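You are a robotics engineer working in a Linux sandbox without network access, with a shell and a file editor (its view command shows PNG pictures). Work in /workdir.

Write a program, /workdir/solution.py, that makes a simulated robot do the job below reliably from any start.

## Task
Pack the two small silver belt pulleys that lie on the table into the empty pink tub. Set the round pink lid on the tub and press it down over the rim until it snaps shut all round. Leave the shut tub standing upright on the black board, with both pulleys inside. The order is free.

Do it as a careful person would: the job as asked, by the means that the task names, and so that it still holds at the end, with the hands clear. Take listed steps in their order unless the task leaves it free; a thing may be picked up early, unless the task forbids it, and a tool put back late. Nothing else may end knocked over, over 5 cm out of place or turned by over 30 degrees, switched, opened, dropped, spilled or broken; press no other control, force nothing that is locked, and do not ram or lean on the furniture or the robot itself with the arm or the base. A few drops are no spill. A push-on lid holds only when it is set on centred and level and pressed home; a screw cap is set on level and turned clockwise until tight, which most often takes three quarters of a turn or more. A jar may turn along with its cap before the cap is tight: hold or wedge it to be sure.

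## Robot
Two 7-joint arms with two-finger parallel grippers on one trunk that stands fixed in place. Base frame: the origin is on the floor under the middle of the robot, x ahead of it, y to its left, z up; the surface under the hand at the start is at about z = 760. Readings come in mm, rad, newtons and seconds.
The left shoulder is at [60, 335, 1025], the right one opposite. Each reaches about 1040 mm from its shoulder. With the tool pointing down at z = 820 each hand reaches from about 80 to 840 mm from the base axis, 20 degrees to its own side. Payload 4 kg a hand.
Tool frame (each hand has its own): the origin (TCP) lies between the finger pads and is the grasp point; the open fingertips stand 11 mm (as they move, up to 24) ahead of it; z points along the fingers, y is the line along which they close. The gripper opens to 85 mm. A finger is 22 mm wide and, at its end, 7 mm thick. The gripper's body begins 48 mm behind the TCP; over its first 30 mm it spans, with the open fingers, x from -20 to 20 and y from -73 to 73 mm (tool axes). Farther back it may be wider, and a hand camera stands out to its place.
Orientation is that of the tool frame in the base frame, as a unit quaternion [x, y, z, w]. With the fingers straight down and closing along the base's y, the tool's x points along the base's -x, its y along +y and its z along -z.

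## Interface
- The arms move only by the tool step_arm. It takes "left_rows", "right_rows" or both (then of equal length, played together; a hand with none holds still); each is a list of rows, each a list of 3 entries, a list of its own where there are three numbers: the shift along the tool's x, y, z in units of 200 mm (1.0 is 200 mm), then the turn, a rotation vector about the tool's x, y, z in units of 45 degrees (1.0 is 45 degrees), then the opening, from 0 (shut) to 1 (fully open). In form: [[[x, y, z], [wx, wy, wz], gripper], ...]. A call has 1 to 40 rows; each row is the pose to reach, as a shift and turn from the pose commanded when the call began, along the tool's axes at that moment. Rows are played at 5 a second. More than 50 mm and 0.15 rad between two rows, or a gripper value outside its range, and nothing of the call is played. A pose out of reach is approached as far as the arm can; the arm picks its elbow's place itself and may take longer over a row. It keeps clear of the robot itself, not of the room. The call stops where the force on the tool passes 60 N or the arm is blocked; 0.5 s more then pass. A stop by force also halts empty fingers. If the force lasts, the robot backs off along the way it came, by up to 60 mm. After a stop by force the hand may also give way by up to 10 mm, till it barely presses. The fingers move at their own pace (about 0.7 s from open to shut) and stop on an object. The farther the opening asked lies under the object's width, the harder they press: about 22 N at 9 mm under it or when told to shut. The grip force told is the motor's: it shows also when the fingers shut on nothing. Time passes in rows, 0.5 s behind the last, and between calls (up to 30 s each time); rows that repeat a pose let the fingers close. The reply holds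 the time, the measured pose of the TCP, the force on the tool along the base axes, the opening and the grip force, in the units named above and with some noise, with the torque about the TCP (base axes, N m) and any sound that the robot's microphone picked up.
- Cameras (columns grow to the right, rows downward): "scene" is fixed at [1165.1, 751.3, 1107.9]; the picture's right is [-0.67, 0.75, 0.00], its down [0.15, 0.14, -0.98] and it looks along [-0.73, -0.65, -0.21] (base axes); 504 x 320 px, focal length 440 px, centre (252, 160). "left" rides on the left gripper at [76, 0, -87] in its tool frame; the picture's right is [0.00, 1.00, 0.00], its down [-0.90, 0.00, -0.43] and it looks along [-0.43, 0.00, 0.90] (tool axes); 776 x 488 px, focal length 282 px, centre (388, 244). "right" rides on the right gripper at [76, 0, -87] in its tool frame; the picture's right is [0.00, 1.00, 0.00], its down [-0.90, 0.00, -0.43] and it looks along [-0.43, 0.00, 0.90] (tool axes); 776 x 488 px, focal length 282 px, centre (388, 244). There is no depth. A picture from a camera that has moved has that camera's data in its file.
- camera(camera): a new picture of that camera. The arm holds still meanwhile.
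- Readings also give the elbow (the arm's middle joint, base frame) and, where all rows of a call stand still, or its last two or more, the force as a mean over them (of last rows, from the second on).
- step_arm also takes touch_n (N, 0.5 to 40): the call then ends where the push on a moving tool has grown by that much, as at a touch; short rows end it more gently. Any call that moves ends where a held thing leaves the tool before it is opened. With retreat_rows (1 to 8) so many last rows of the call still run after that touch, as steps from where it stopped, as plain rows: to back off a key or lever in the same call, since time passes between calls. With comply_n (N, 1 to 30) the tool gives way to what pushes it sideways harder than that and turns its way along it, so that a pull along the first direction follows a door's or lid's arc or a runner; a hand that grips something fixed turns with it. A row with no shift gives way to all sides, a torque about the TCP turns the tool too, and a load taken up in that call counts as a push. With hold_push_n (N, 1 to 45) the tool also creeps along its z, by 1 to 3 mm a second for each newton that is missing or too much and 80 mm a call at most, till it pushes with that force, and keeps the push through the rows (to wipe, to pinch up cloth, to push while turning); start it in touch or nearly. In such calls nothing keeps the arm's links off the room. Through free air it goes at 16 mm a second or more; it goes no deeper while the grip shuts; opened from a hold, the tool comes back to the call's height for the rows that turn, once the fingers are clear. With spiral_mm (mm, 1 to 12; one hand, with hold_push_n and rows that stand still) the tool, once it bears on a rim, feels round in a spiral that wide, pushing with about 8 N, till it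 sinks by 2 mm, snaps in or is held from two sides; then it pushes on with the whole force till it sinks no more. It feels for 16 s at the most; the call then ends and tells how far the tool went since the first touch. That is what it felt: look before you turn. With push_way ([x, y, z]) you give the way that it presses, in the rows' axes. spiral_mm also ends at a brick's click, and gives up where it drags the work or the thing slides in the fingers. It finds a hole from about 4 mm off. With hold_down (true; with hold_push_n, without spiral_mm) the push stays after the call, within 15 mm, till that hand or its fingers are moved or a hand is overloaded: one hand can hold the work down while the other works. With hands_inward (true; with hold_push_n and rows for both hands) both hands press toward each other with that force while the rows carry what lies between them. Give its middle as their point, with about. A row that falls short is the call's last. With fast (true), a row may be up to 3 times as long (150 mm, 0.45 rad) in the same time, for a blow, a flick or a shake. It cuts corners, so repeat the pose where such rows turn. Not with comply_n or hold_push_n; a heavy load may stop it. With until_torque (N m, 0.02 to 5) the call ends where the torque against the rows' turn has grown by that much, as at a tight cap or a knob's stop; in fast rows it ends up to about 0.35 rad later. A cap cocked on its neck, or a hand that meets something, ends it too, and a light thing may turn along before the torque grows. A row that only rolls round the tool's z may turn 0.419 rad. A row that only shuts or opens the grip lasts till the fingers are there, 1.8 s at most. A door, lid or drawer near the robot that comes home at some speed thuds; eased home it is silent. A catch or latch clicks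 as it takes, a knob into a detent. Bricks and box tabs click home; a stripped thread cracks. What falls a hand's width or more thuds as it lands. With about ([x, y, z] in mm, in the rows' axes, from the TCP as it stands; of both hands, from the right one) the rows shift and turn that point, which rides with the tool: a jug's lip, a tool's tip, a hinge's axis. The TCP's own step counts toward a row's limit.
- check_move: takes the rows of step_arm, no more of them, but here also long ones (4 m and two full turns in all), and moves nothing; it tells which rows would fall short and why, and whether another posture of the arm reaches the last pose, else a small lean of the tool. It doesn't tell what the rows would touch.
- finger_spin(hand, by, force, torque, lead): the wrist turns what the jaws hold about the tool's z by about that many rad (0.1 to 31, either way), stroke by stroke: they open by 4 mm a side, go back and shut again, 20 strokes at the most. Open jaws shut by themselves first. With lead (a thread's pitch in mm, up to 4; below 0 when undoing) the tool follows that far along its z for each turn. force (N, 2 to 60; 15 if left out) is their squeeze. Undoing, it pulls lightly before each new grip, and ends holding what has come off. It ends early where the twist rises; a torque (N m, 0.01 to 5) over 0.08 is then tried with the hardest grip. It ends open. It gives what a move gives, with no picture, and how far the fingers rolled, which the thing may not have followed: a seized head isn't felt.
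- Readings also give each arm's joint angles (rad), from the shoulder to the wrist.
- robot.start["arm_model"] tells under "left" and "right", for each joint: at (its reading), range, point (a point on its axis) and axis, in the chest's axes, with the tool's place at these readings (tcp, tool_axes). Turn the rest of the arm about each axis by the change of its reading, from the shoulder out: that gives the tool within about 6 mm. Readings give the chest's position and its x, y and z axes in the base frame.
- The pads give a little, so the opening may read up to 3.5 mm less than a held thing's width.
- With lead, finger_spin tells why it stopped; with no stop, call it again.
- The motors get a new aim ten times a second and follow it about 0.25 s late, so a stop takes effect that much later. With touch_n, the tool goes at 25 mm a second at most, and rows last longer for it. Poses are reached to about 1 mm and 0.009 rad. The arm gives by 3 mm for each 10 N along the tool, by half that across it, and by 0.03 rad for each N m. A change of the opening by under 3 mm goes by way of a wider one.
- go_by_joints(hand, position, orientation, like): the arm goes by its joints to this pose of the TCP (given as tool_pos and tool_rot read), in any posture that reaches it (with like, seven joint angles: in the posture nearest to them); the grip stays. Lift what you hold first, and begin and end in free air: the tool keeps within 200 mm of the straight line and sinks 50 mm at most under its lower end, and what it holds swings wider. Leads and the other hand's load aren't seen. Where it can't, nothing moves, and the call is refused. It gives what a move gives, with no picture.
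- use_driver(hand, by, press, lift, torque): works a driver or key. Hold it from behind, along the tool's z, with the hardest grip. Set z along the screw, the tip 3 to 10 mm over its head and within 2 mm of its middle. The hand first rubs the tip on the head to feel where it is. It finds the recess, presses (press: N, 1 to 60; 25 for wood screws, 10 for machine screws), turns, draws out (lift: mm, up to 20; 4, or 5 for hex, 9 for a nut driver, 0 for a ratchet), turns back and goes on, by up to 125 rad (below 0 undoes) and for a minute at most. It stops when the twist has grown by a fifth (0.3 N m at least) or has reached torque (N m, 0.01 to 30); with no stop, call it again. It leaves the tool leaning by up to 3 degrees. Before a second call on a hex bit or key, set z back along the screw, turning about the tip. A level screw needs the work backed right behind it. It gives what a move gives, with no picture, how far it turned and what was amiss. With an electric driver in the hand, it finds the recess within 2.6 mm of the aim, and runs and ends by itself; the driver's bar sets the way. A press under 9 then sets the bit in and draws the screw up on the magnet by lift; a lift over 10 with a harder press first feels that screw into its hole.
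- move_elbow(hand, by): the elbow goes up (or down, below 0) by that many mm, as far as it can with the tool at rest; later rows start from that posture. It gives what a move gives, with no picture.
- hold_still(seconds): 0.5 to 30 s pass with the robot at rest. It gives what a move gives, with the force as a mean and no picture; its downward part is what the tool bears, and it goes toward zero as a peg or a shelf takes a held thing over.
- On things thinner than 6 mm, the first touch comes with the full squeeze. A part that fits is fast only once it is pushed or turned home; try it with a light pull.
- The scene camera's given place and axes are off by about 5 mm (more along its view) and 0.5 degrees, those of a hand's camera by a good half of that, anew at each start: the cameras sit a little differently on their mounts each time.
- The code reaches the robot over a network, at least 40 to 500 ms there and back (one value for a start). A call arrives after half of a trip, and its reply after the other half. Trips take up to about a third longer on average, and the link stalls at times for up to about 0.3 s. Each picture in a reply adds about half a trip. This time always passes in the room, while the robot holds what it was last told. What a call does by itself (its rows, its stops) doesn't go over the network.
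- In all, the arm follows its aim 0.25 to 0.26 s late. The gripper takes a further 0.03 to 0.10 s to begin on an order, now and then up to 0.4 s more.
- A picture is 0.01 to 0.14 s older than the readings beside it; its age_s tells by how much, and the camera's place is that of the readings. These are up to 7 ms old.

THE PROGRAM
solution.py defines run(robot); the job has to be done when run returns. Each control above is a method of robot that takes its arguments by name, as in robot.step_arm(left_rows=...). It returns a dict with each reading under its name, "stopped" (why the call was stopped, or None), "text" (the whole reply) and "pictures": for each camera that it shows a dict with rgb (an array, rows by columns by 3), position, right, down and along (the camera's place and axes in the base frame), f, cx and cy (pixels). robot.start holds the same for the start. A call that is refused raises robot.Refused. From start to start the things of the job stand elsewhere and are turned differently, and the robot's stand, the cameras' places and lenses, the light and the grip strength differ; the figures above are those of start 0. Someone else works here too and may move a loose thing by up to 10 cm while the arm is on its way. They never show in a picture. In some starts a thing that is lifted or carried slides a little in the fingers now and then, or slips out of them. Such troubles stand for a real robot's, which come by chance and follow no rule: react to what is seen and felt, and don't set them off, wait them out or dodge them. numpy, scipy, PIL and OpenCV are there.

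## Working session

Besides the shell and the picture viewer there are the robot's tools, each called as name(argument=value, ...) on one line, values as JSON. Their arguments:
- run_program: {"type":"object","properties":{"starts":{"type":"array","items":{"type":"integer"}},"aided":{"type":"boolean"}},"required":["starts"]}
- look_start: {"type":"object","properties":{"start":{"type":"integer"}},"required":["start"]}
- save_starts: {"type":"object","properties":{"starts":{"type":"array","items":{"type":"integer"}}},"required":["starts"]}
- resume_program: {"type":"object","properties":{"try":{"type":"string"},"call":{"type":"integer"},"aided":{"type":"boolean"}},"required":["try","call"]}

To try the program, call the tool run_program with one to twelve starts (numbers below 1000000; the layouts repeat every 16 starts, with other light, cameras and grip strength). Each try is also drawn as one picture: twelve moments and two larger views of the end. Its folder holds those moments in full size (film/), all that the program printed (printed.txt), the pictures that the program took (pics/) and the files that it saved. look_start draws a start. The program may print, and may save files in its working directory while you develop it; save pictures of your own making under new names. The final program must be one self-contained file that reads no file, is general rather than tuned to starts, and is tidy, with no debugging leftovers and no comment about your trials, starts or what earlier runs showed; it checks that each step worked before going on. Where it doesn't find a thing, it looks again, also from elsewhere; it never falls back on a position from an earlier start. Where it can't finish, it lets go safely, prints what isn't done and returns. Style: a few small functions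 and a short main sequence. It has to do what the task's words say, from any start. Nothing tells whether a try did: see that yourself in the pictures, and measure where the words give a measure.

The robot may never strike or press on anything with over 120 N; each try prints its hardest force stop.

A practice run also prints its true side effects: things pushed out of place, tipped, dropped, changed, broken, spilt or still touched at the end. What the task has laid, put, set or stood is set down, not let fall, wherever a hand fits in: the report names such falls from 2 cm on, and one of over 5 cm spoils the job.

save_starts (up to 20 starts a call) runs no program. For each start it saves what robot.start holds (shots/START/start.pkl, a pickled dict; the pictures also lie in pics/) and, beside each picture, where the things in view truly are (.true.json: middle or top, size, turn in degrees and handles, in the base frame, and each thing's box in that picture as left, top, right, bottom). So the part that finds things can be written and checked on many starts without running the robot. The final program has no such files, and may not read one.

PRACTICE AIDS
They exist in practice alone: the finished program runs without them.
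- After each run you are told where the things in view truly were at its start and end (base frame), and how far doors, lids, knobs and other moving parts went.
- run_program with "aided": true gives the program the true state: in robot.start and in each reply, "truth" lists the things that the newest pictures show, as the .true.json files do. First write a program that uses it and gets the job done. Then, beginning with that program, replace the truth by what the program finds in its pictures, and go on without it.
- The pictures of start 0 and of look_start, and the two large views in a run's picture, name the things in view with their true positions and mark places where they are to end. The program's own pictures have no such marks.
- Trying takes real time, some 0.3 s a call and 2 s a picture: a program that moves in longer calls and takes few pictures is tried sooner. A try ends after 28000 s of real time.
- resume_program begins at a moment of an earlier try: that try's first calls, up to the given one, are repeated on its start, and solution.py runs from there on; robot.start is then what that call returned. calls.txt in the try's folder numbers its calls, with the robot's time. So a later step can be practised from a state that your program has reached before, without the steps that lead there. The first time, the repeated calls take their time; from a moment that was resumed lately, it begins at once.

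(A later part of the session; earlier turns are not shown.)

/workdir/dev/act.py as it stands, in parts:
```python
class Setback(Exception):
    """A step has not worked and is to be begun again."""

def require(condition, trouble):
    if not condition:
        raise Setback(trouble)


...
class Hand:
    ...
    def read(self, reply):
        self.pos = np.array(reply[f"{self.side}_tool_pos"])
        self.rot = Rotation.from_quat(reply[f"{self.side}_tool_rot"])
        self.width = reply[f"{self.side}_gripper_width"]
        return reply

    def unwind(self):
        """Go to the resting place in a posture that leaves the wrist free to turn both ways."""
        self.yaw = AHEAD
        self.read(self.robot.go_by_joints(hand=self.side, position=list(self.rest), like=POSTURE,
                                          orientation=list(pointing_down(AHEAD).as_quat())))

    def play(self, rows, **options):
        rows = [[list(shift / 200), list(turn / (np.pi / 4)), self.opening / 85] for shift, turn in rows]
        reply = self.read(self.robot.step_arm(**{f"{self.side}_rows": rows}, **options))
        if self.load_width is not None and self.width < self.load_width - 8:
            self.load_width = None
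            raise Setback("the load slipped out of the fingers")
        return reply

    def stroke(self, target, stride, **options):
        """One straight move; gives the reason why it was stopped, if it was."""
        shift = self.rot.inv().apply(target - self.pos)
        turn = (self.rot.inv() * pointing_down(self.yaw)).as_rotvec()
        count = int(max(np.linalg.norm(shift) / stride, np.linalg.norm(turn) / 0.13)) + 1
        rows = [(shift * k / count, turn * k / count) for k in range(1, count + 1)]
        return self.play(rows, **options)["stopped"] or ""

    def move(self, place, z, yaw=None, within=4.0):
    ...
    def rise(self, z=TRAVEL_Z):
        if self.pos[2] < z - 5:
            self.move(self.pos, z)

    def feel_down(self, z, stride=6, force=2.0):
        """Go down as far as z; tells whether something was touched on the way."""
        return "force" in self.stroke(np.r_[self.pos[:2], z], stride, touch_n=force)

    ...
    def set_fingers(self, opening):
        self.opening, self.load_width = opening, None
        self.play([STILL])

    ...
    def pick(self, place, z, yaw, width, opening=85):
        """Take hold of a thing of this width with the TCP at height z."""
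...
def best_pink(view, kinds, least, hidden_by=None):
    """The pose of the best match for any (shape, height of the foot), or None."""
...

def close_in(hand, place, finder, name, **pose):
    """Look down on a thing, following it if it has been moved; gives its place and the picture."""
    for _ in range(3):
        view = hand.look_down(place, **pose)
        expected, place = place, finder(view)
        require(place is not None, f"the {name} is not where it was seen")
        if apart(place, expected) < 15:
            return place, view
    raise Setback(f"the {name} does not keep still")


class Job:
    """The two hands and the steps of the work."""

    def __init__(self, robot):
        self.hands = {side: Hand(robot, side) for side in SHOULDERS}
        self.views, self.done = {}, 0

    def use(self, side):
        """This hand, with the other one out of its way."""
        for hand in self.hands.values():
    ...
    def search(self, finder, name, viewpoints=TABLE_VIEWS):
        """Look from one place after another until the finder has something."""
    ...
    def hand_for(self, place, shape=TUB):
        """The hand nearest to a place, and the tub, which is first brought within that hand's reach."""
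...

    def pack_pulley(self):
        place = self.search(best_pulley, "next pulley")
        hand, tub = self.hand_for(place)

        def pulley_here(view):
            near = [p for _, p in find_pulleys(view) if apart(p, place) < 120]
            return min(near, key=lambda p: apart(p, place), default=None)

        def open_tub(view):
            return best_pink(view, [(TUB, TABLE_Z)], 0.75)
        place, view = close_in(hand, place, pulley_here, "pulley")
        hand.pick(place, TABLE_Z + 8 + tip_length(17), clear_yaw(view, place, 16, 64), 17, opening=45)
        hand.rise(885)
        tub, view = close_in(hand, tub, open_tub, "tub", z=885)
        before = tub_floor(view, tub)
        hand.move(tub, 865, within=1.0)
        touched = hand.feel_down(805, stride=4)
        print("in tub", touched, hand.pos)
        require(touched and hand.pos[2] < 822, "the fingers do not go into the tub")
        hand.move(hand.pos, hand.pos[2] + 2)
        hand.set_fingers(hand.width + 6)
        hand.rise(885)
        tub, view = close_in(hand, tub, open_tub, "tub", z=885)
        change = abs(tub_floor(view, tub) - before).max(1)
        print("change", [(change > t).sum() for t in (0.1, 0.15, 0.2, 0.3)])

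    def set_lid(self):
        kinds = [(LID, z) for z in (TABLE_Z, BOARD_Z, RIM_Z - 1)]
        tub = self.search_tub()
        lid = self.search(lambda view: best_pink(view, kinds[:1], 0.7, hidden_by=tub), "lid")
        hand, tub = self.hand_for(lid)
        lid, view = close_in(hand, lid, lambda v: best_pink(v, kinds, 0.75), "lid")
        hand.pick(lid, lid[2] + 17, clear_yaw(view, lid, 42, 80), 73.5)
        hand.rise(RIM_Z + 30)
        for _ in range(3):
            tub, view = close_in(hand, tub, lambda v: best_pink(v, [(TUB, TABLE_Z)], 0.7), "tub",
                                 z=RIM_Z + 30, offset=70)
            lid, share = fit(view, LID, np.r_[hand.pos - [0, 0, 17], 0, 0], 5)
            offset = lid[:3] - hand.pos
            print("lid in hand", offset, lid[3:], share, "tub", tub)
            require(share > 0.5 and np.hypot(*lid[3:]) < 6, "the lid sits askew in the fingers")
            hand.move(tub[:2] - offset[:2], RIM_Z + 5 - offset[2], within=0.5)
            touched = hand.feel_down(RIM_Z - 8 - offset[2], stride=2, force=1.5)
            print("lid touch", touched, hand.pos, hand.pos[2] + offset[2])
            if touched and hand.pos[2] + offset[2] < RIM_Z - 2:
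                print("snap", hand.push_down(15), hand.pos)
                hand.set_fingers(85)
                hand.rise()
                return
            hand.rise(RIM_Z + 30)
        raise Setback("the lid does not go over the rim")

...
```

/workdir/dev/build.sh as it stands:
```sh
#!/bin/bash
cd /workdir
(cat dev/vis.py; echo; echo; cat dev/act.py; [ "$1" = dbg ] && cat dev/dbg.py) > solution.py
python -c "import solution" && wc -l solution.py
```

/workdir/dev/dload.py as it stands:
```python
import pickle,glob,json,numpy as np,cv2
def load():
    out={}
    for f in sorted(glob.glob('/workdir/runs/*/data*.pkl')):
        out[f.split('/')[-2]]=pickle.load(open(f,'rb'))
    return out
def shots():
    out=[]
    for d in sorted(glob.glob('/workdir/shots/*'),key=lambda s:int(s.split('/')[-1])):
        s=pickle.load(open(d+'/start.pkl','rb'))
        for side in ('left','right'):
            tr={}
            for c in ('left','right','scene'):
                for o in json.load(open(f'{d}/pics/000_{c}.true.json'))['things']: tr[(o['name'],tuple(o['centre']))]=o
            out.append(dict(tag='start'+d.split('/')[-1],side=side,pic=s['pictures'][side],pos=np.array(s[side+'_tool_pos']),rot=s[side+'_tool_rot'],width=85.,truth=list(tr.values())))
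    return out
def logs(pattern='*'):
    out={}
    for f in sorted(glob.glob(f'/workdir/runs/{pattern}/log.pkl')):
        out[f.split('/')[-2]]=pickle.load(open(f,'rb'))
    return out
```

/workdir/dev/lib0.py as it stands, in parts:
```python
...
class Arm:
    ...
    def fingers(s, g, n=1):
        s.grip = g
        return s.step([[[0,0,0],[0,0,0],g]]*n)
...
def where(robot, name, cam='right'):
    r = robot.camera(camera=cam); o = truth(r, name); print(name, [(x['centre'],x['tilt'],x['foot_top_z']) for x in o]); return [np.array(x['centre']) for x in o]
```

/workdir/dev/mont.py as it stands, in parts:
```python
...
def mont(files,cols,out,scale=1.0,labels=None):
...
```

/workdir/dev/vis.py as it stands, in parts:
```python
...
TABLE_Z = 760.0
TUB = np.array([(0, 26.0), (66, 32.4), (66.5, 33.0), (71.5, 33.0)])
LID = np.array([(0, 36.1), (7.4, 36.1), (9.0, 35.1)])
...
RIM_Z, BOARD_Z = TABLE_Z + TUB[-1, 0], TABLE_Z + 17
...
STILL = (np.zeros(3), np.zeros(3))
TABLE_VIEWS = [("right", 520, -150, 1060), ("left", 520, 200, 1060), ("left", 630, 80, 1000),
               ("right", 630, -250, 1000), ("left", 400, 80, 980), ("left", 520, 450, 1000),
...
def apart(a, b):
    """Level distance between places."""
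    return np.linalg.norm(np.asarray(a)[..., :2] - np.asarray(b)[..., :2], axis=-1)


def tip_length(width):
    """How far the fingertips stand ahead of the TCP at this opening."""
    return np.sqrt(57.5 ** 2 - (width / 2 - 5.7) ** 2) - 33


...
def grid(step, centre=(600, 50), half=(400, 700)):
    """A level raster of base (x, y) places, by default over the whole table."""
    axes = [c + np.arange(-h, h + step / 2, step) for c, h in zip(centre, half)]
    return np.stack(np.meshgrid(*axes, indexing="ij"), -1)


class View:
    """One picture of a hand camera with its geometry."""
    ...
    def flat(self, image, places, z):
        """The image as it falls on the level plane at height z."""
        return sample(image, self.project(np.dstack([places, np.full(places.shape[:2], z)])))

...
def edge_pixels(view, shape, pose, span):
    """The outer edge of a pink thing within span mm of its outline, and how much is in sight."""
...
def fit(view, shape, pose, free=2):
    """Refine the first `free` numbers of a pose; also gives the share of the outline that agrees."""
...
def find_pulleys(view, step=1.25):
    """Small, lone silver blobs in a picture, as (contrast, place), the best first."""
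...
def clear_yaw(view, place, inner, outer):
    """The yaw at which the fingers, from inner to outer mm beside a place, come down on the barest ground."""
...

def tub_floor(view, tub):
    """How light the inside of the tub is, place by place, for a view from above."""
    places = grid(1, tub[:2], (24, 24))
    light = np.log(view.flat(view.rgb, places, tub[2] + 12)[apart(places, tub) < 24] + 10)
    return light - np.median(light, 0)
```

View /workdir/dev/m1.png

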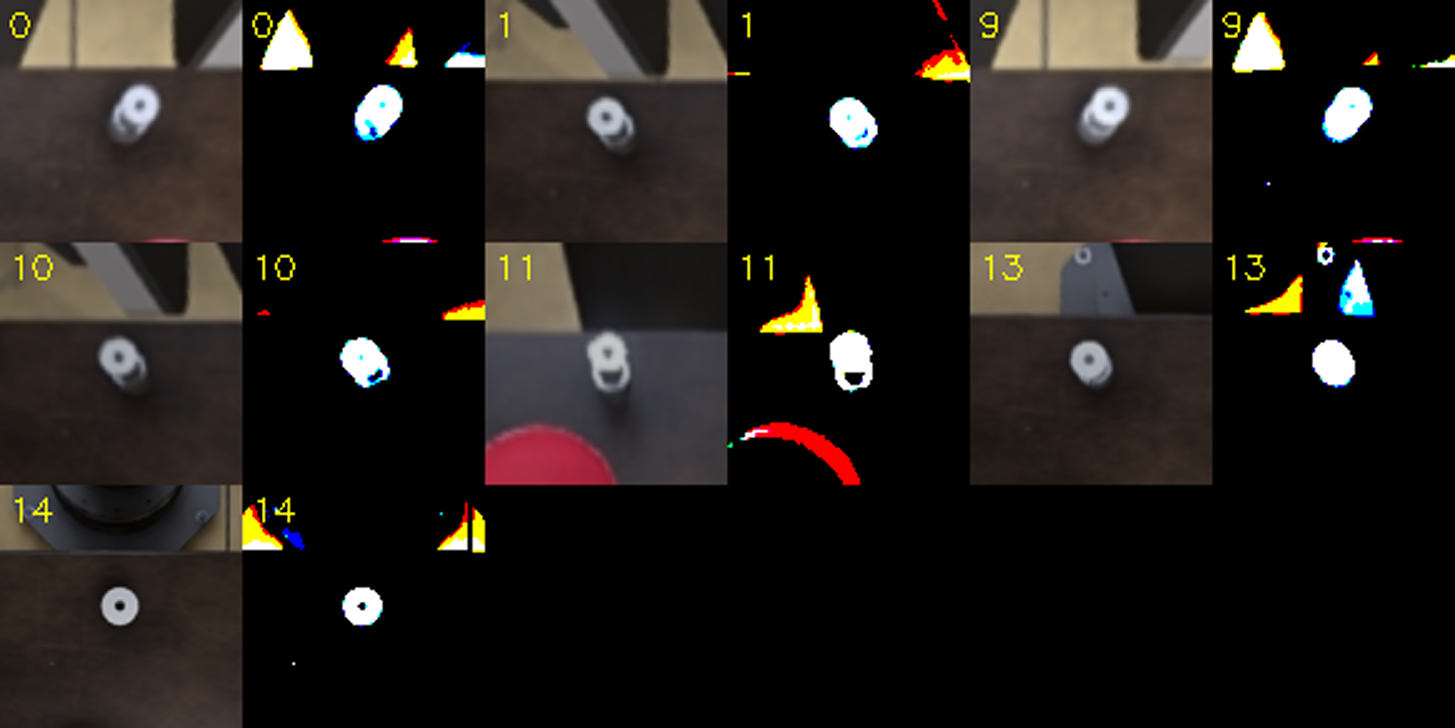

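```bash
cd /workdir; python - <<'EOF'
s=open('dev/vis.py').read()
s=s.replace('[("right", 520, -150, 1060), ("left", 520, 200, 1060),','[("right", 490, -150, 1100), ("left", 490, 200, 1100),')
s=s[:s.index('def tub_floor')]+'''def tub_floor(view, tub):
    """The inside of the tub as seen from above, in logarithms of its colours."""
    return np.log(view.flat(view.rgb, grid(1, tub[:2], (30, 30)), tub[2] + 14) + 15)


def changed_area(before, after):
    """How many square mm of the tub's floor look different."""
    near = np.ones((3, 3))
    change = np.maximum(after - cv2.dilate(before, near), cv2.erode(before, near) - after).max(2)
    return np.sum((change > 0.2) & (apart(grid(1, (0, 0), (30, 30)), (0, 0)) < 27))
'''
open('dev/vis.py','w').write(s)
s=open('dev/act.py').read()
a=s.index('    def pack_pulley(self):'); b=s.index('    def set_lid(self):')
s=s[:a]+'''    def pack_pulley(self):
        place = self.search(best_pulley, "next pulley")
        hand, tub = self.hand_for(place)
        tub, view = close_in(hand, tub, open_tub, "tub", z=885, within=3)
        before = tub_floor(view, tub)
        try:
            pick_pulley(hand, place)
            lower_into_tub(hand, tub, aside=5 if self.done else -5)
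        except Slip as trouble:
            print(trouble)
            hand.rise(885)
        tub, view = close_in(hand, tub, open_tub, "tub", z=885, within=3)
        print("change", changed_area(before, tub_floor(view, tub)))
        require(changed_area(before, tub_floor(view, tub)) > 60, "the pulley is not in the tub")

'''+s[b:]
s=s.replace('''class Job:
''','''def open_tub(view):
    return best_pink(view, [(TUB, TABLE_Z)], 0.7)


def pick_pulley(hand, seen_at):
    def pulley_here(view):
        near = [place for _, place in find_pulleys(view) if apart(place, seen_at) < 120]
        return min(near, key=lambda place: apart(place, seen_at), default=None)
    place, view = close_in(hand, seen_at, pulley_here, "pulley")
    hand.pick(place, TABLE_Z + 8 + tip_length(17), clear_yaw(view, place, 16, 64), 17, opening=45)
    hand.rise(885)


def lower_into_tub(hand, tub, aside):
    """Take the held pulley as deep into the tub as the fingers go and release it there."""
    tub, _ = close_in(hand, tub, open_tub, "tub", z=885)
    hand.move(tub[:2] + [aside, 0], 865, within=1.0)
    touched = hand.feel_down(805, stride=4)
    print("in tub", touched, hand.pos)
    require(touched and hand.pos[2] < 824, "the fingers do not go into the tub")
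    hand.move(hand.pos, hand.pos[2] + 2)
    hand.set_fingers(hand.width + 6)
    hand.rise(885)


class Job:
''')
s=s.replace('''def require(''','''class Slip(Setback):
    """What a hand held has left its fingers."""


def require(''',1)
s=s.replace('raise Setback("the load slipped out of the fingers")','raise Slip("the load slipped out of the fingers")')
s=s.replace('def close_in(hand, place, finder, name, **pose):','def close_in(hand, place, finder, name, within=15, **pose):').replace('if apart(place, expected) < 15:','if apart(place, expected) < within:')
s=s.replace('''            tub, view = close_in(hand, tub, lambda v: best_pink(v, [(TUB, TABLE_Z)], 0.7), "tub",
                                 z=RIM_Z + 30, offset=70)''','''            tub, view = close_in(hand, tub, open_tub, "tub", z=RIM_Z + 30, offset=70)''')
open('dev/act.py','w').write(s)
EOF
dev/build.sh dbg
```

```text
652 solution.py
```

run_program(starts=[11,5,8,3], aided=true)

```text
start 11: the program ran to its end; ended at 575 s after 262 calls; force stops 0; side effects: pink tub is still touched; picture: runs/011_start11/film.png
truly, at the start (base frame, mm): belt pulley middle [421.0, 167.0, 768.0], turned -39.0 degrees; pink tub middle [616.0, -319.0, 796.0], turned -179.0 degrees; belt pulley middle [463.0, 281.0, 768.0], turned 0.0 degrees; black board middle [776.0, 156.0, 768.0], turned -91.0 degrees; pink tub lid middle [530.0, -240.0, 765.0], turned -90.0 degrees; eraser middle [700.0, -270.0, 766.0], turned -110.0 degrees; marker pen middle [710.0, -400.0, 769.0], turned -78.0 degrees
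truly, at the end (base frame, mm): belt pulley middle [417.0, 432.0, 1029.0], turned -40.0 degrees; pink tub middle [420.0, 432.0, 1054.0], turned -171.0 degrees; belt pulley middle [412.0, 360.0, 768.0], turned 2.0 degrees; black board middle [776.0, 156.0, 768.0], turned -91.0 degrees; pink tub lid middle [530.0, -240.0, 765.0], turned -90.0 degrees; marker pen middle [710.0, -400.0, 769.0], turned -78.0 degrees; sponge middle [720.0, -570.0, 776.0]
truly, parts that move: cardboard box lid turns from 0 (shut) to 150 (open) degrees: -0 at the start, -0 to -0 on the way, -0 at the end
carried [ 614.7 -318.5  783.     0.8    0.2] 0.9222222222222223
set down True 759.5
setback (first pulley packed): the fingers have not closed on the thing
in tub True [467.2   0.7 815.8]
setback (first pulley packed): the tub is not where it was seen
setback (first pulley packed): the upright tub is nowhere to be seen
setback (first pulley packed): the upright tub is nowhere to be seen
setback (first pulley packed): the upright tub is nowhere to be seen
setback (first pulley packed): the upright tub is nowhere to be seen
setback (first pulley packed): the upright tub is nowhere to be seen
setback (first pulley packed): the upright tub is nowhere to be seen
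setback (first pulley packed): the upright tub is nowhere to be seen
setback (first pulley packed): the upright tub is nowhere to be seen
setback (first pulley packed): the upright tub is nowhere to be seen
setback (first pulley packed): the upright tub is nowhere to be seen
NOT done: first pulley packed
NOT done: second pulley packed
NOT done: lid set on
NOT done: lid pressed home
NOT done: tub stood on the board

start 5: the program ran to its end; ended at 402 s after 201 calls; force stops 0; side effects: none; picture: runs/011_start5/film.png
truly, at the start (base frame, mm): belt pulley middle [410.0, 244.0, 768.0], turned -27.0 degrees; pink tub middle [486.0, -103.0, 796.0], turned -3.0 degrees; belt pulley middle [332.0, 196.0, 768.0], turned -91.0 degrees; black board middle [660.0, 217.0, 768.0], turned 9.0 degrees; pink tub lid middle [430.0, -190.0, 765.0], turned -90.0 degrees; eraser middle [600.0, -220.0, 766.0], turned -110.0 degrees; yellow sticky flag middle [661.0, 181.0, 779.0], turned -81.0 degrees; yellow sticky flag middle [655.0, 115.0, 777.0], turned -174.0 degrees
truly, at the end (base frame, mm): pink tub middle [640.0, 276.0, 813.0], turned -1.0 degrees; black board middle [660.0, 217.0, 768.0], turned 9.0 degrees; pink tub lid middle [640.0, 276.0, 848.0], turned -141.0 degrees; sponge middle [620.0, -520.0, 776.0]; white block middle [735.0, 456.0, 883.0]; marker pen middle [610.0, -350.0, 769.0], turned -78.0 degrees; flux remover bottle middle [630.0, -680.0, 872.0], turned 110.0 degrees; cardboard box lid middle [761.0, 454.0, 874.0], turned to -0.0 degrees (shut 0.0, open 150.0); eraser middle [600.0, -220.0, 766.0], turned -110.0 degrees; cardboard box middle [757.0, 455.0, 816.0], turned -93.0 degrees
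truly, parts that move: cardboard box lid turns from 0 (shut) to 150 (open) degrees: -0 at the start, -0 to -0 on the way, -0 at the end
in tub True [ 480.4 -104.   816.3]
change 905
done: first pulley packed
in tub True [ 485.3 -103.8  815.4]
change 416
done: second pulley packed
lid in hand [ -3.7   0.6 -16.1] [-0.1 -0.6] 0.96875 tub [ 481.4 -104.   760.     0.     0. ]
lid touch True [ 486.2 -104.9  847.4] 831.3429850513105
lid in hand [ -3.1   0.  -15.9] [-0.2 -0.3] 0.9680851063829787 tub [ 481.6 -104.2  760.     0.     0. ]
lid touch True [ 483.3 -104.7  847.4] 831.4864682049856
lid in hand [ -3.   -0.1 -16.1] [0.2 0.2] 0.9468085106382979 tub [ 480.7 -105.6  760.     0.     0. ]
lid touch True [ 484.5 -106.5  847.7] 831.6182917977948
setback (lid set on): the lid does not go over the rim
lid in hand [ -1.6   0.5 -17.7] [-0.9 10.6] 0.8041237113402062 tub [ 480.8 -105.3  760.     0.     0. ]
setback (lid set on): the lid sits askew in the fingers
lid in hand [ -2.3   0.  -19.4] [-0.5 -1.1] 0.9090909090909091 tub [ 480.8 -105.4  760.     0.     0. ]
lid touch True [ 484.9 -104.7  850.6] 831.2270803953023
lid in hand [ -2.5   0.1 -18.9] [-0.3  1.4] 0.898989898989899 tub [ 481.4 -105.2  760.     0.     0. ]
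lid touch True [ 484.6 -105.9  846.8] 827.8502661564672
   right t=309 [ 485.6 -104.8  845.1] 73.9  ['heard: snap']
snap True [ 485.6 -104.8  845.1]
done: lid set on
press touch 0.20037735983396487
snap False -1.5996226401659897
   right t=336 [ 483.2 -106.1  863.1] 56.4 stopped in row 1 (right hand): the held thing left the tool; the commanded pose is now the []
press touch 0.40037735983401035
snap False -1.6996226401660124
   right t=348 [ 484.3 -102.3  862. ] 55.6 stopped in row 1 (right hand): the held thing left the tool; the commanded pose is now the []
done: lid pressed home
carried [ 480.  -105.2  781.4    1.3   -0.1] 1.0
set down True 777.3
done: tub stood on the board

start 8: the program ran to its end; ended at 295 s after 174 calls; force stops 0; side effects: none; picture: runs/011_start8/film.png
truly, at the start (base frame, mm): belt pulley middle [434.0, 186.0, 768.0], turned 148.0 degrees; pink tub middle [590.0, 142.0, 796.0], turned 134.0 degrees; belt pulley middle [578.0, 305.0, 768.0], turned 151.0 degrees; black board middle [834.0, 273.0, 768.0], turned -92.0 degrees; pink tub lid middle [530.0, -140.0, 765.0], turned -90.0 degrees; yellow sticky flag middle [735.0, 298.0, 777.0], turned 85.0 degrees; white block middle [835.0, 506.0, 883.0]
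truly, at the end (base frame, mm): pink tub middle [749.0, 204.0, 813.0], turned 136.0 degrees; black board middle [834.0, 273.0, 768.0], turned -92.0 degrees; sponge middle [720.0, -470.0, 776.0]; marker pen middle [710.0, -300.0, 769.0], turned -78.0 degrees
truly, parts that move: cardboard box lid turns from 0 (shut) to 150 (open) degrees: -0 at the start, -0 to -0 on the way, -0 at the end
setback (first pulley packed): the fingers have not closed on the thing
in tub True [585.1 141.7 815.7]
change 690
done: first pulley packed
in tub True [595.8 142.9 815.6]
change 786
done: second pulley packed
carried [586.7 142.7 784.1  -0.6   0.4] 0.9555555555555556
set down True 760.2
lid in hand [ -0.7   0.6 -17.4] [-0.2 -2. ] 0.9791666666666666 tub [469.    1.3 760.    0.    0. ]
lid touch True [471.1   0.3 849.3] 831.8665392544706
lid in hand [ -0.1   1.  -17.4] [-0.2 -2.2] 0.9587628865979382 tub [469.6   1.3 760.    0.    0. ]
lid touch True [470.6   0.9 845.1] 827.7383589945001
   right t=223 [472.    1.6 843.5] 74.5  ['heard: snap']
snap True [472.    1.6 843.5]
done: lid set on
press touch 0.6003773598339421
snap False -0.6996226401660124
   left t=248 [470.7   4.4 860.6] 55.9 stopped in row 1 (left hand): the held thing left the tool; the commanded pose is now the  []
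press touch 0.40037735983401035
snap False -0.7996226401660351
   left t=259 [473.    1.3 856.1] 56.4 stopped in row 1 (left hand): the held thing left the tool; the commanded pose is now the  []
done: lid pressed home
carried [475.4  -0.4 784.1  -0.1  -0.3] 1.0
set down True 776.9
done: tub stood on the board

start 3: the program ran to its end; ended at 554 s after 275 calls; force stops 0; side effects: pink tub is still touched; picture: runs/011_start3/film.png
truly, at the start (base frame, mm): belt pulley middle [344.0, 392.0, 768.0], turned 101.0 degrees; pink tub middle [580.0, -48.0, 796.0], turned -103.0 degrees; belt pulley middle [436.0, 309.0, 768.0], turned -22.0 degrees; black board middle [784.0, 223.0, 768.0], turned -92.0 degrees; pink tub lid middle [480.0, -190.0, 765.0], turned -90.0 degrees; eraser middle [650.0, -220.0, 766.0], turned -110.0 degrees; yellow sticky flag middle [685.0, 248.0, 777.0], turned 85.0 degrees; marker pen middle [660.0, -350.0, 769.0], turned -78.0 degrees; white block middle [785.0, 456.0, 883.0]; yellow sticky flag middle [724.0, -18.0, 760.0], turned 138.0 degrees; yellow sticky flag middle [749.0, 231.0, 779.0], turned 178.0 degrees; cardboard box lid middle [811.0, 454.0, 874.0], turned to -0.0 degrees (shut 0.0, open 150.0); small screwdriver middle [763.0, -94.0, 767.0], turned -53.0 degrees; sticky note pad middle [810.0, -140.0, 769.0], turned -70.0 degrees; driver bit middle [829.0, -99.0, 763.0], turned -88.0 degrees; cardboard box middle [807.0, 455.0, 816.0], turned -93.0 degrees
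truly, at the end (base frame, mm): belt pulley middle [344.0, 392.0, 768.0], turned 101.0 degrees; pink tub middle [420.0, 435.0, 1055.0], turned -103.0 degrees; belt pulley middle [415.0, 436.0, 1031.0], turned 7.0 degrees; black board middle [784.0, 223.0, 768.0], turned -92.0 degrees; sponge middle [670.0, -520.0, 776.0]; marker pen middle [660.0, -350.0, 769.0], turned -78.0 degrees; pink tub lid middle [480.0, -190.0, 765.0], turned -90.0 degrees; white block middle [785.0, 456.0, 883.0]; flux remover bottle middle [680.0, -680.0, 872.0], turned 110.0 degrees; cardboard box lid middle [811.0, 454.0, 874.0], turned to -0.0 degrees (shut 0.0, open 150.0); eraser middle [650.0, -220.0, 766.0], turned -110.0 degrees; yellow sticky flag middle [685.0, 248.0, 777.0], turned 85.0 degrees
truly, parts that move: cardboard box lid turns from 0 (shut) to 150 (open) degrees: -0 at the start, -0 to -0 on the way, -0 at the end
in tub True [574.4 -48.6 816.4]
setback (first pulley packed): the tub is not where it was seen
setback (first pulley packed): the next pulley is nowhere to be seen
setback (first pulley packed): the next pulley is nowhere to be seen
setback (first pulley packed): the next pulley is nowhere to be seen
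setback (first pulley packed): the next pulley is nowhere to be seen
setback (first pulley packed): the next pulley is nowhere to be seen
setback (first pulley packed): the next pulley is nowhere to be seen
setback (first pulley packed): the next pulley is nowhere to be seen
setback (first pulley packed): the next pulley is nowhere to be seen
setback (first pulley packed): the next pulley is nowhere to be seen
setback (first pulley packed): the next pulley is nowhere to be seen
setback (first pulley packed): the next pulley is nowhere to be seen
NOT done: first pulley packed
NOT done: second pulley packed
NOT done: lid set on
NOT done: lid pressed home
NOT done: tub stood on the board
```

```bash
cd /workdir; python - <<'EOF'
import sys; sys.path.insert(0,'dev')
from dload import *; from mont import mont
ims=[];lab=[]
for k,L in logs('011*').items():
    idx=[i for i,x in enumerate(L) if 'lower_into' in x['tag']]
    for i in idx[:1]:
        for j in (i,i+1):
            x=L[j]; ims.append(x['pic']['rgb'][...,::-1].copy()); lab.append(f"{k} {j} {x['pos']} w{x['width']}")
            print(k,j,x['pos'],x['width'],[(o['name'],o['centre'],o['tilt']) for o in x['truth'] if o['name'] in('pink tub','belt pulley')])
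mont(ims,4,'dev/m1.png',0.55,lab)
EOF
grep -n "" runs/011_start3/calls.txt | sed -n 20,48p | cut -c1-260
```

```text
011_start11 17 [410.5  -1.7 884.2] 18.0 [('belt pulley', [411.0, -1.0, 859.0], 0), ('pink tub', [471.0, 0.0, 796.0], 0), ('belt pulley', [412.0, 360.0, 768.0], 0)]
011_start11 18 [411.2   1.  884.6] 23.4 [('belt pulley', [411.0, 1.0, 839.0], 0), ('pink tub', [414.0, 0.0, 863.0], 0), ('belt pulley', [412.0, 360.0, 768.0], 0)]
011_start3 7 [518.2 -50.2 884.9] 17.8 [('belt pulley', [344.0, 392.0, 768.0], 0), ('pink tub', [580.0, -48.0, 796.0], 0), ('belt pulley', [520.0, -50.0, 860.0], 1)]
011_start3 8 [521.5 -47.4 882.1] 23.7 [('belt pulley', [344.0, 392.0, 768.0], 0), ('pink tub', [527.0, -47.0, 860.0], 1), ('belt pulley', [523.0, -47.0, 836.0], 1)]
011_start5 8 [ 426.2 -104.7  883.5] 18.1 [('belt pulley', [410.0, 244.0, 768.0], 0), ('pink tub', [486.0, -103.0, 796.0], 0), ('belt pulley', [427.0, -104.0, 859.0], 0)]
011_start5 9 [ 424.5 -103.7  885.4] 24.0 [('belt pulley', [410.0, 244.0, 768.0], 0), ('pink tub', [482.0, -104.0, 796.0], 0), ('belt pulley', [477.0, -104.0, 772.0], 0)]
011_start8 10 [527.3 142.  886.8] 16.8 [('belt pulley', [527.0, 142.0, 861.0], 1), ('pink tub', [590.0, 142.0, 796.0], 0), ('belt pulley', [506.0, 303.0, 768.0], 0)]
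011_start8 11 [527.9 142.8 886. ] 23.1 [('belt pulley', [601.0, 140.0, 772.0], 90), ('pink tub', [591.0, 142.0, 796.0], 0), ('belt pulley', [506.0, 303.0, 768.0], 0)]
20:20 49.3 s step_arm
21:21 50.2 s step_arm
22:22 51.2 s step_arm
23:23 56.3 s step_arm
24:24 57.6 s step_arm
25:25 59.0 s step_arm
26:26 61.8 s step_arm
27:27 62.0 s camera
28:28 63.8 s step_arm
29:29 64.8 s step_arm
30:30 65.8 s step_arm
31:31 66.7 s step_arm
32:32 70.5 s step_arm
33:33 71.5 s step_arm
34:34 72.7 s step_arm
35:35 73.8 s step_arm
36:36 75.0 s step_arm
37:37 75.3 s camera
38:38 76.8 s step_arm
39:39 80.9 s step_arm
40:40 82.0 s step_arm
41:41 84.5 s step_arm
42:42 84.8 s camera
43:43 88.1 s step_arm
44:44 89.1 s step_arm
45:45 91.3 s step_arm
46:46 91.6 s camera
47:47 95.1 s step_arm
48:48 95.3 s camera
```

View /workdir/dev/m1.png

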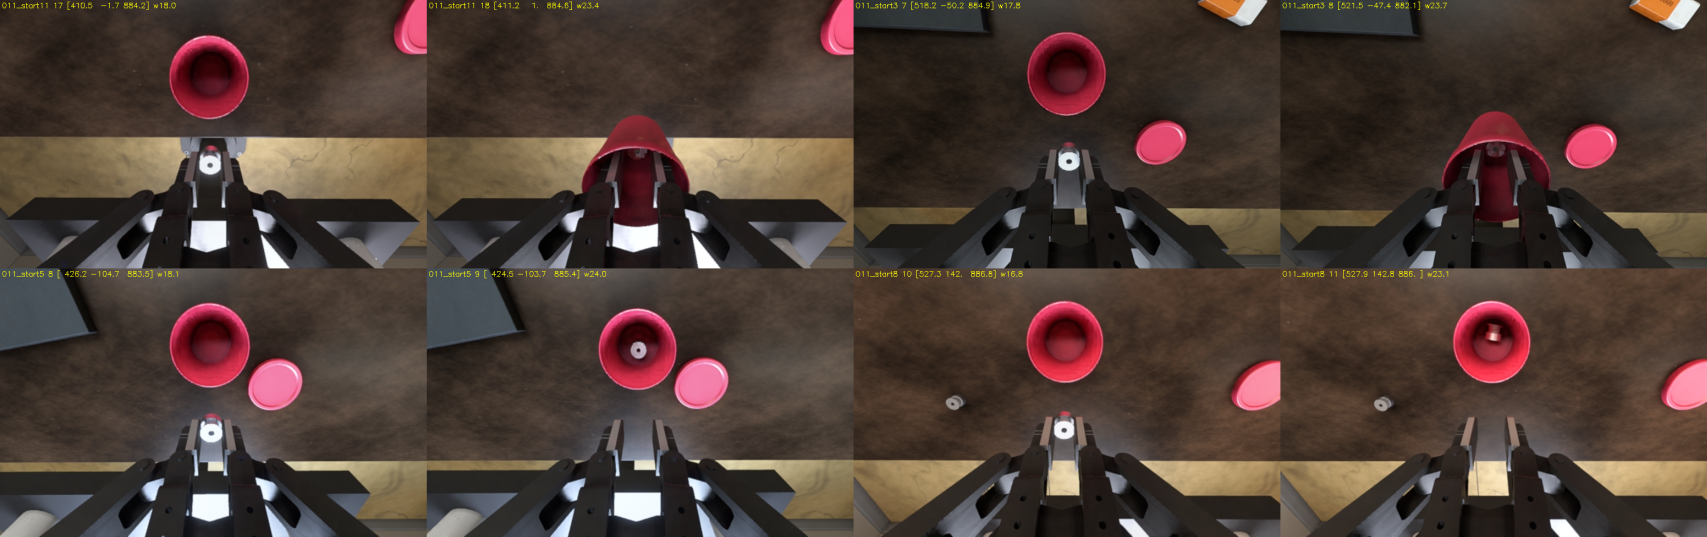

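```bash
cd /workdir; cat > dev/e6.py <<'EOF'


np.set_printoptions(precision=1, suppress=True, linewidth=200)
def run(robot):
    def tub_now():
        t = [o for o in robot.camera(camera="left")["truth"] if o["name"] == "pink tub"]
        return np.array(t[0]["centre"])
    job = Job(robot)
    for hand in job.hands.values():
        hand.unwind()
    h = job.hands["left"]
    h.move([480, 0], 900)
    for w in (17.5, 21, 22.5, 24, 28):
        out = []
        for off in ((0, 0), (5, 0), (0, 2.5)):
            h.move(h.pos, 870)
            tub = tub_now()
            h.set_fingers(w)
            h.move(tub[:2] + off, 860, within=0.6)
            h.move(h.pos, 840, within=0.6)
            t = h.feel_down(805, stride=2, force=1.0)
            z = h.pos[2]
            h.set_fingers(8)
            h.move(h.pos, 870)
            out.append((off, round(z, 1), (tub_now() - tub).tolist()))
        print(w, out)
EOF
cat dev/vis.py dev/act.py dev/e6.py > solution.py
```

```text
(no output)
```

run_program(starts=[0], aided=true)

```text
start 0: the program ran to its end; ended at 208 s after 179 calls; force stops 0; side effects: none; picture: runs/012_start0/film.png
truly, at the start (base frame, mm): belt pulley middle [361.0, 9.0, 768.0], turned 162.0 degrees; pink tub middle [486.0, -5.0, 796.0], turned -159.0 degrees; belt pulley middle [366.0, 298.0, 768.0], turned -169.0 degrees; black board middle [784.0, 223.0, 768.0], turned -92.0 degrees; pink tub lid middle [480.0, -190.0, 765.0], turned -90.0 degrees; eraser middle [650.0, -220.0, 766.0], turned -110.0 degrees; marker pen middle [660.0, -350.0, 769.0], turned -78.0 degrees
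truly, at the end (base frame, mm): belt pulley middle [361.0, 9.0, 768.0], turned 162.0 degrees; pink tub middle [471.0, -46.0, 796.0], turned -157.0 degrees; belt pulley middle [366.0, 298.0, 768.0], turned -169.0 degrees; black board middle [784.0, 223.0, 768.0], turned -92.0 degrees; pink tub lid middle [480.0, -190.0, 765.0], turned -90.0 degrees; eraser middle [650.0, -220.0, 766.0], turned -110.0 degrees; yellow sticky flag middle [724.0, -18.0, 760.0], turned 138.0 degrees; marker pen middle [660.0, -350.0, 769.0], turned -78.0 degrees; yellow sticky flag middle [685.0, 248.0, 777.0], turned 85.0 degrees; yellow sticky flag middle [749.0, 231.0, 779.0], turned 178.0 degrees; sponge middle [670.0, -520.0, 776.0]; flux remover bottle trigger middle [690.0, -709.0, 940.0], turned to -0.0 degrees (shut 0.0, open 20.0); flux remover bottle middle [680.0, -680.0, 872.0], turned 110.0 degrees
truly, parts that move: cardboard box lid turns from 0 (shut) to 150 (open) degrees: -0 at the start, -0 to -0 on the way, -0 at the end; flux remover bottle trigger turns from 0 (shut) to 20 (open) degrees: -0 at the start, -0 to -0 on the way, -0 at the end
17.5 [((0, 0), np.float64(815.5), [0.0, 0.0, 0.0]), ((5, 0), np.float64(815.9), [0.0, 0.0, 0.0]), ((0, 2.5), np.float64(815.7), [0.0, 1.0, 0.0])]
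21 [((0, 0), np.float64(816.3), [0.0, 0.0, 0.0]), ((5, 0), np.float64(816.8), [0.0, 0.0, 0.0]), ((0, 2.5), np.float64(816.6), [0.0, 2.0, 0.0])]
22.5 [((0, 0), np.float64(816.8), [0.0, 0.0, 0.0]), ((5, 0), np.float64(817.1), [0.0, 0.0, 0.0]), ((0, 2.5), np.float64(816.9), [0.0, 2.0, 0.0])]
24 [((0, 0), np.float64(817.0), [0.0, 1.0, 0.0]), ((5, 0), np.float64(820.2), [2.0, 0.0, 0.0]), ((0, 2.5), np.float64(817.0), [0.0, 2.0, 0.0])]
28 [((0, 0), np.float64(830.3), [0.0, 0.0, 0.0]), ((5, 0), np.float64(838.8), [2.0, 0.0, 0.0]), ((0, 2.5), np.float64(830.2), [-1.0, 3.0, 0.0])]
```

```bash
cd /workdir; cat > dev/t8.py <<'EOF'
import sys,time; sys.path.insert(0,'dev')
from dload import *; from vis import *; from mont import mont
np.set_printoptions(precision=1,suppress=True,linewidth=200)
def mk(x): return View(x['pic'],x['pos'],Rotation.from_quat(x['rot']),x['width'],np.zeros(6) if x.get('mount') is None else x['mount'])
def tr(x,n): return [o for o in x['truth'] if o['name']==n]
ims=[];lab=[]
for k,L in logs(sys.argv[1]).items():
    for i,x in enumerate(L):
        if x['tag'].startswith('close_in/set_lid'):
            v=mk(x); l=tr(x,'pink tub lid')[0]; t=tr(x,'pink tub')
            lp,a=fit(v,LID,np.r_[l['centre'][:2],l['foot_top_z'][0],0,0],5 if x['width']<80 else 3)
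            s=f"{k} {i} m{x['mount']} lid err {lp[:3]-np.r_[l['centre'][:2],l['foot_top_z'][0]]} tilt {lp[3:]} {l['tilt']} a{a:.2f}"
            im=cv2.resize(x['pic']['rgb'][...,::-1],None,fx=2,fy=2,interpolation=cv2.INTER_CUBIC)
            if x['width']<80:
                tp,b=fit(v,TUB,np.r_[t[0]['centre'][:2],760,0,0],2)
                tp3,b=fit(v,TUB,np.r_[t[0]['centre'][:2],760,0,0],3)
                s+=f" tub err {tp[:2]-t[0]['centre'][:2]} z{tp3[2]:.1f}"
                for sh,p in ((LID,lp),(TUB,tp)):
                    for q in edge_pixels(v,sh,p,3)[0]: cv2.circle(im,tuple(np.int32(q*2+1)),1,(0,255,0),-1)
                ims.append(im[0:800,520:1030]); lab.append(f'{k} {i}')
            print(s)
mont(ims[:8],4,'dev/m1.png',0.8,lab)
EOF
python dev/t8.py '01[01]*'
```

```text
010_start0 22 m[3.6 0.4 3.  7.9 1.5 6.8] lid err [-0.6 -0.1  0.4] tilt [0. 0.] 0 a1.00
010_start0 23 m[3.6 0.4 3.  7.9 1.5 6.8] lid err [-0.1  0.2  0.3] tilt [-0.  -1.4] 0 a0.99 tub err [-0.2  0. ] z759.9
011_start5 22 m[-0.5  2.5  1.2  2.   0.8  2.6] lid err [-0.1 -0.2  1. ] tilt [0. 0.] 0 a1.00
011_start5 23 m[-0.5  2.5  1.2  2.   0.8  2.6] lid err [-0.9 -0.3  0. ] tilt [-0.  -0.6] 0 a0.97 tub err [-0.6 -0. ] z760.1
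011_start5 24 m[-0.5  2.5  1.2  2.   0.8  2.6] lid err [-0.7 -0.3  0.5] tilt [-0.1 -0.2] 1 a0.97 tub err [-0.4 -0.2] z760.2
011_start5 25 m[-0.5  2.5  1.2  2.   0.8  2.6] lid err [-0.6  0.1  0.3] tilt [0.1 0.2] 1 a0.95 tub err [-0.3 -0.6] z760.0
011_start5 27 m[-0.5  2.5  1.2  2.   0.8  2.6] lid err [-0.5 -0.1  0.7] tilt [0. 0.] 0 a1.00
011_start5 28 m[-0.5  2.5  1.2  2.   0.8  2.6] lid err [-2.2 -0.2 -1.1] tilt [-0.7 10.6] 0 a0.80 tub err [-0.2 -0.3] z759.7
011_start5 30 m[-0.5  2.5  1.2  2.   0.8  2.6] lid err [0.  0.2 0.9] tilt [0. 0.] 0 a1.00
011_start5 31 m[-0.5  2.5  1.2  2.   0.8  2.6] lid err [-0.7  0.6 -0.6] tilt [-0.5 -1.2] 0 a0.91 tub err [-0.2 -0.4] z759.9
011_start5 32 m[-0.5  2.5  1.2  2.   0.8  2.6] lid err [-0.7 -0.2  1.2] tilt [-0.2  1.4] 1 a0.90 tub err [-0.6 -0.2] z760.1
011_start8 25 m[ 1.3  0.1 -3.5  5.7  0.5 -0.3] lid err [0.3 0.2 0.5] tilt [0. 0.] 0 a1.00
011_start8 26 m[ 1.3  0.1 -3.5  5.7  0.5 -0.3] lid err [0.  0.2 0.6] tilt [-0.2 -1.9] 0 a0.98 tub err [0.  0.3] z760.3
011_start8 27 m[ 1.3  0.1 -3.5  5.7  0.5 -0.3] lid err [0.2 0.5 0.2] tilt [-0.2 -2.3] 1 a0.98 tub err [0.6 0.3] z760.4
```

View /workdir/dev/m1.png

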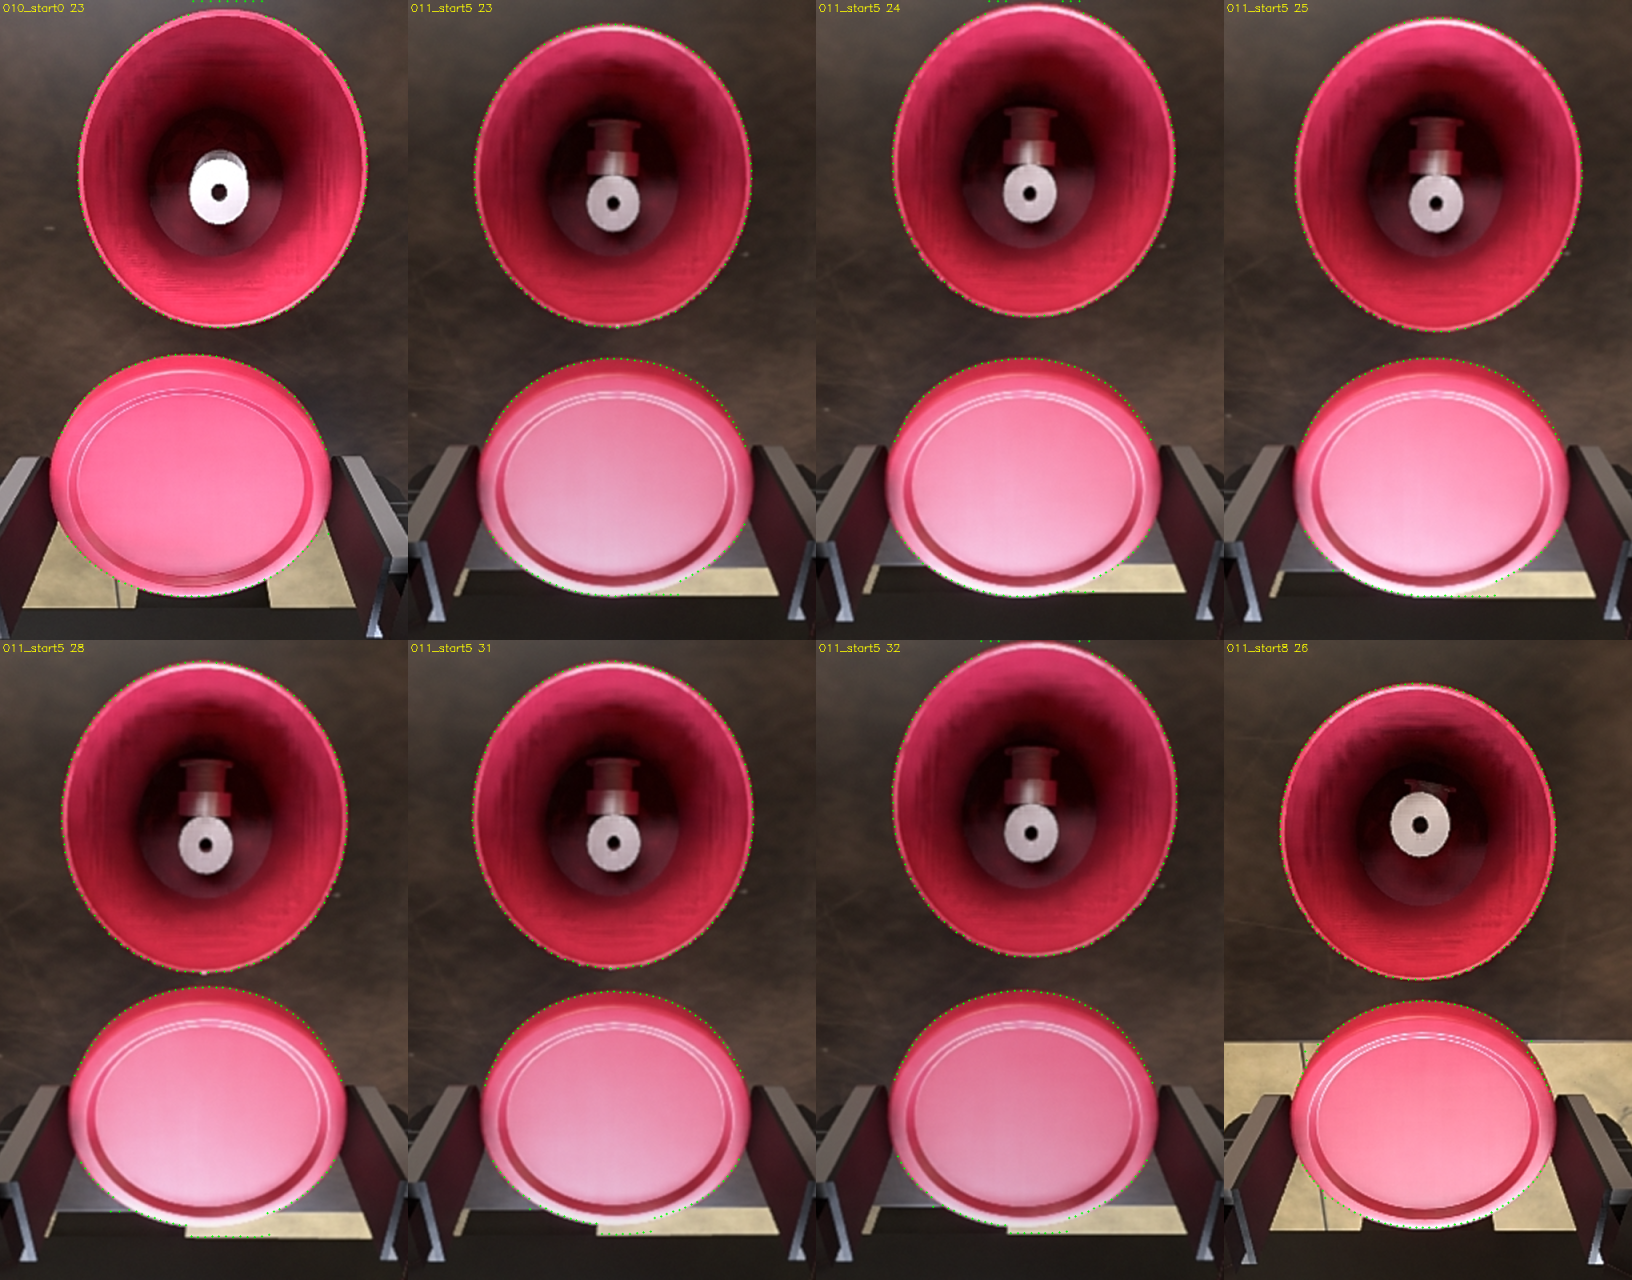

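```bash
cd /workdir; cat > dev/e7.py <<'EOF'


np.set_printoptions(precision=1, suppress=True, linewidth=250)
def run(robot):
    job = Job(robot)
    h = job.hands["right"]
    h.unwind()
    h.move([480, -100], 950)
    for opts in ({}, dict(touch_n=1.5)):
        for d in (1, 2, 3, 5, 8, 13, 25):
            errs = []
            for k in range(8):
                t = h.pos + [0, 0, -d if k % 4 < 2 else d]
                h.stroke(t, 2 if opts else 40, **opts)
                errs.append(h.pos - t)
            print(opts, d, "rms", np.sqrt(np.mean(np.square(errs), 0)).round(2), "x", np.array(errs)[:, 0])
    for k in range(5):
        t = np.array([480 + 70 * (k % 2), -100, 930])
        out = []
        for i in range(5):
            h.stroke(t, 40)
            out.append(h.pos - t)
        print(*out)
EOF
cat dev/vis.py dev/act.py dev/e7.py > solution.py
```

```text
(no output)
```

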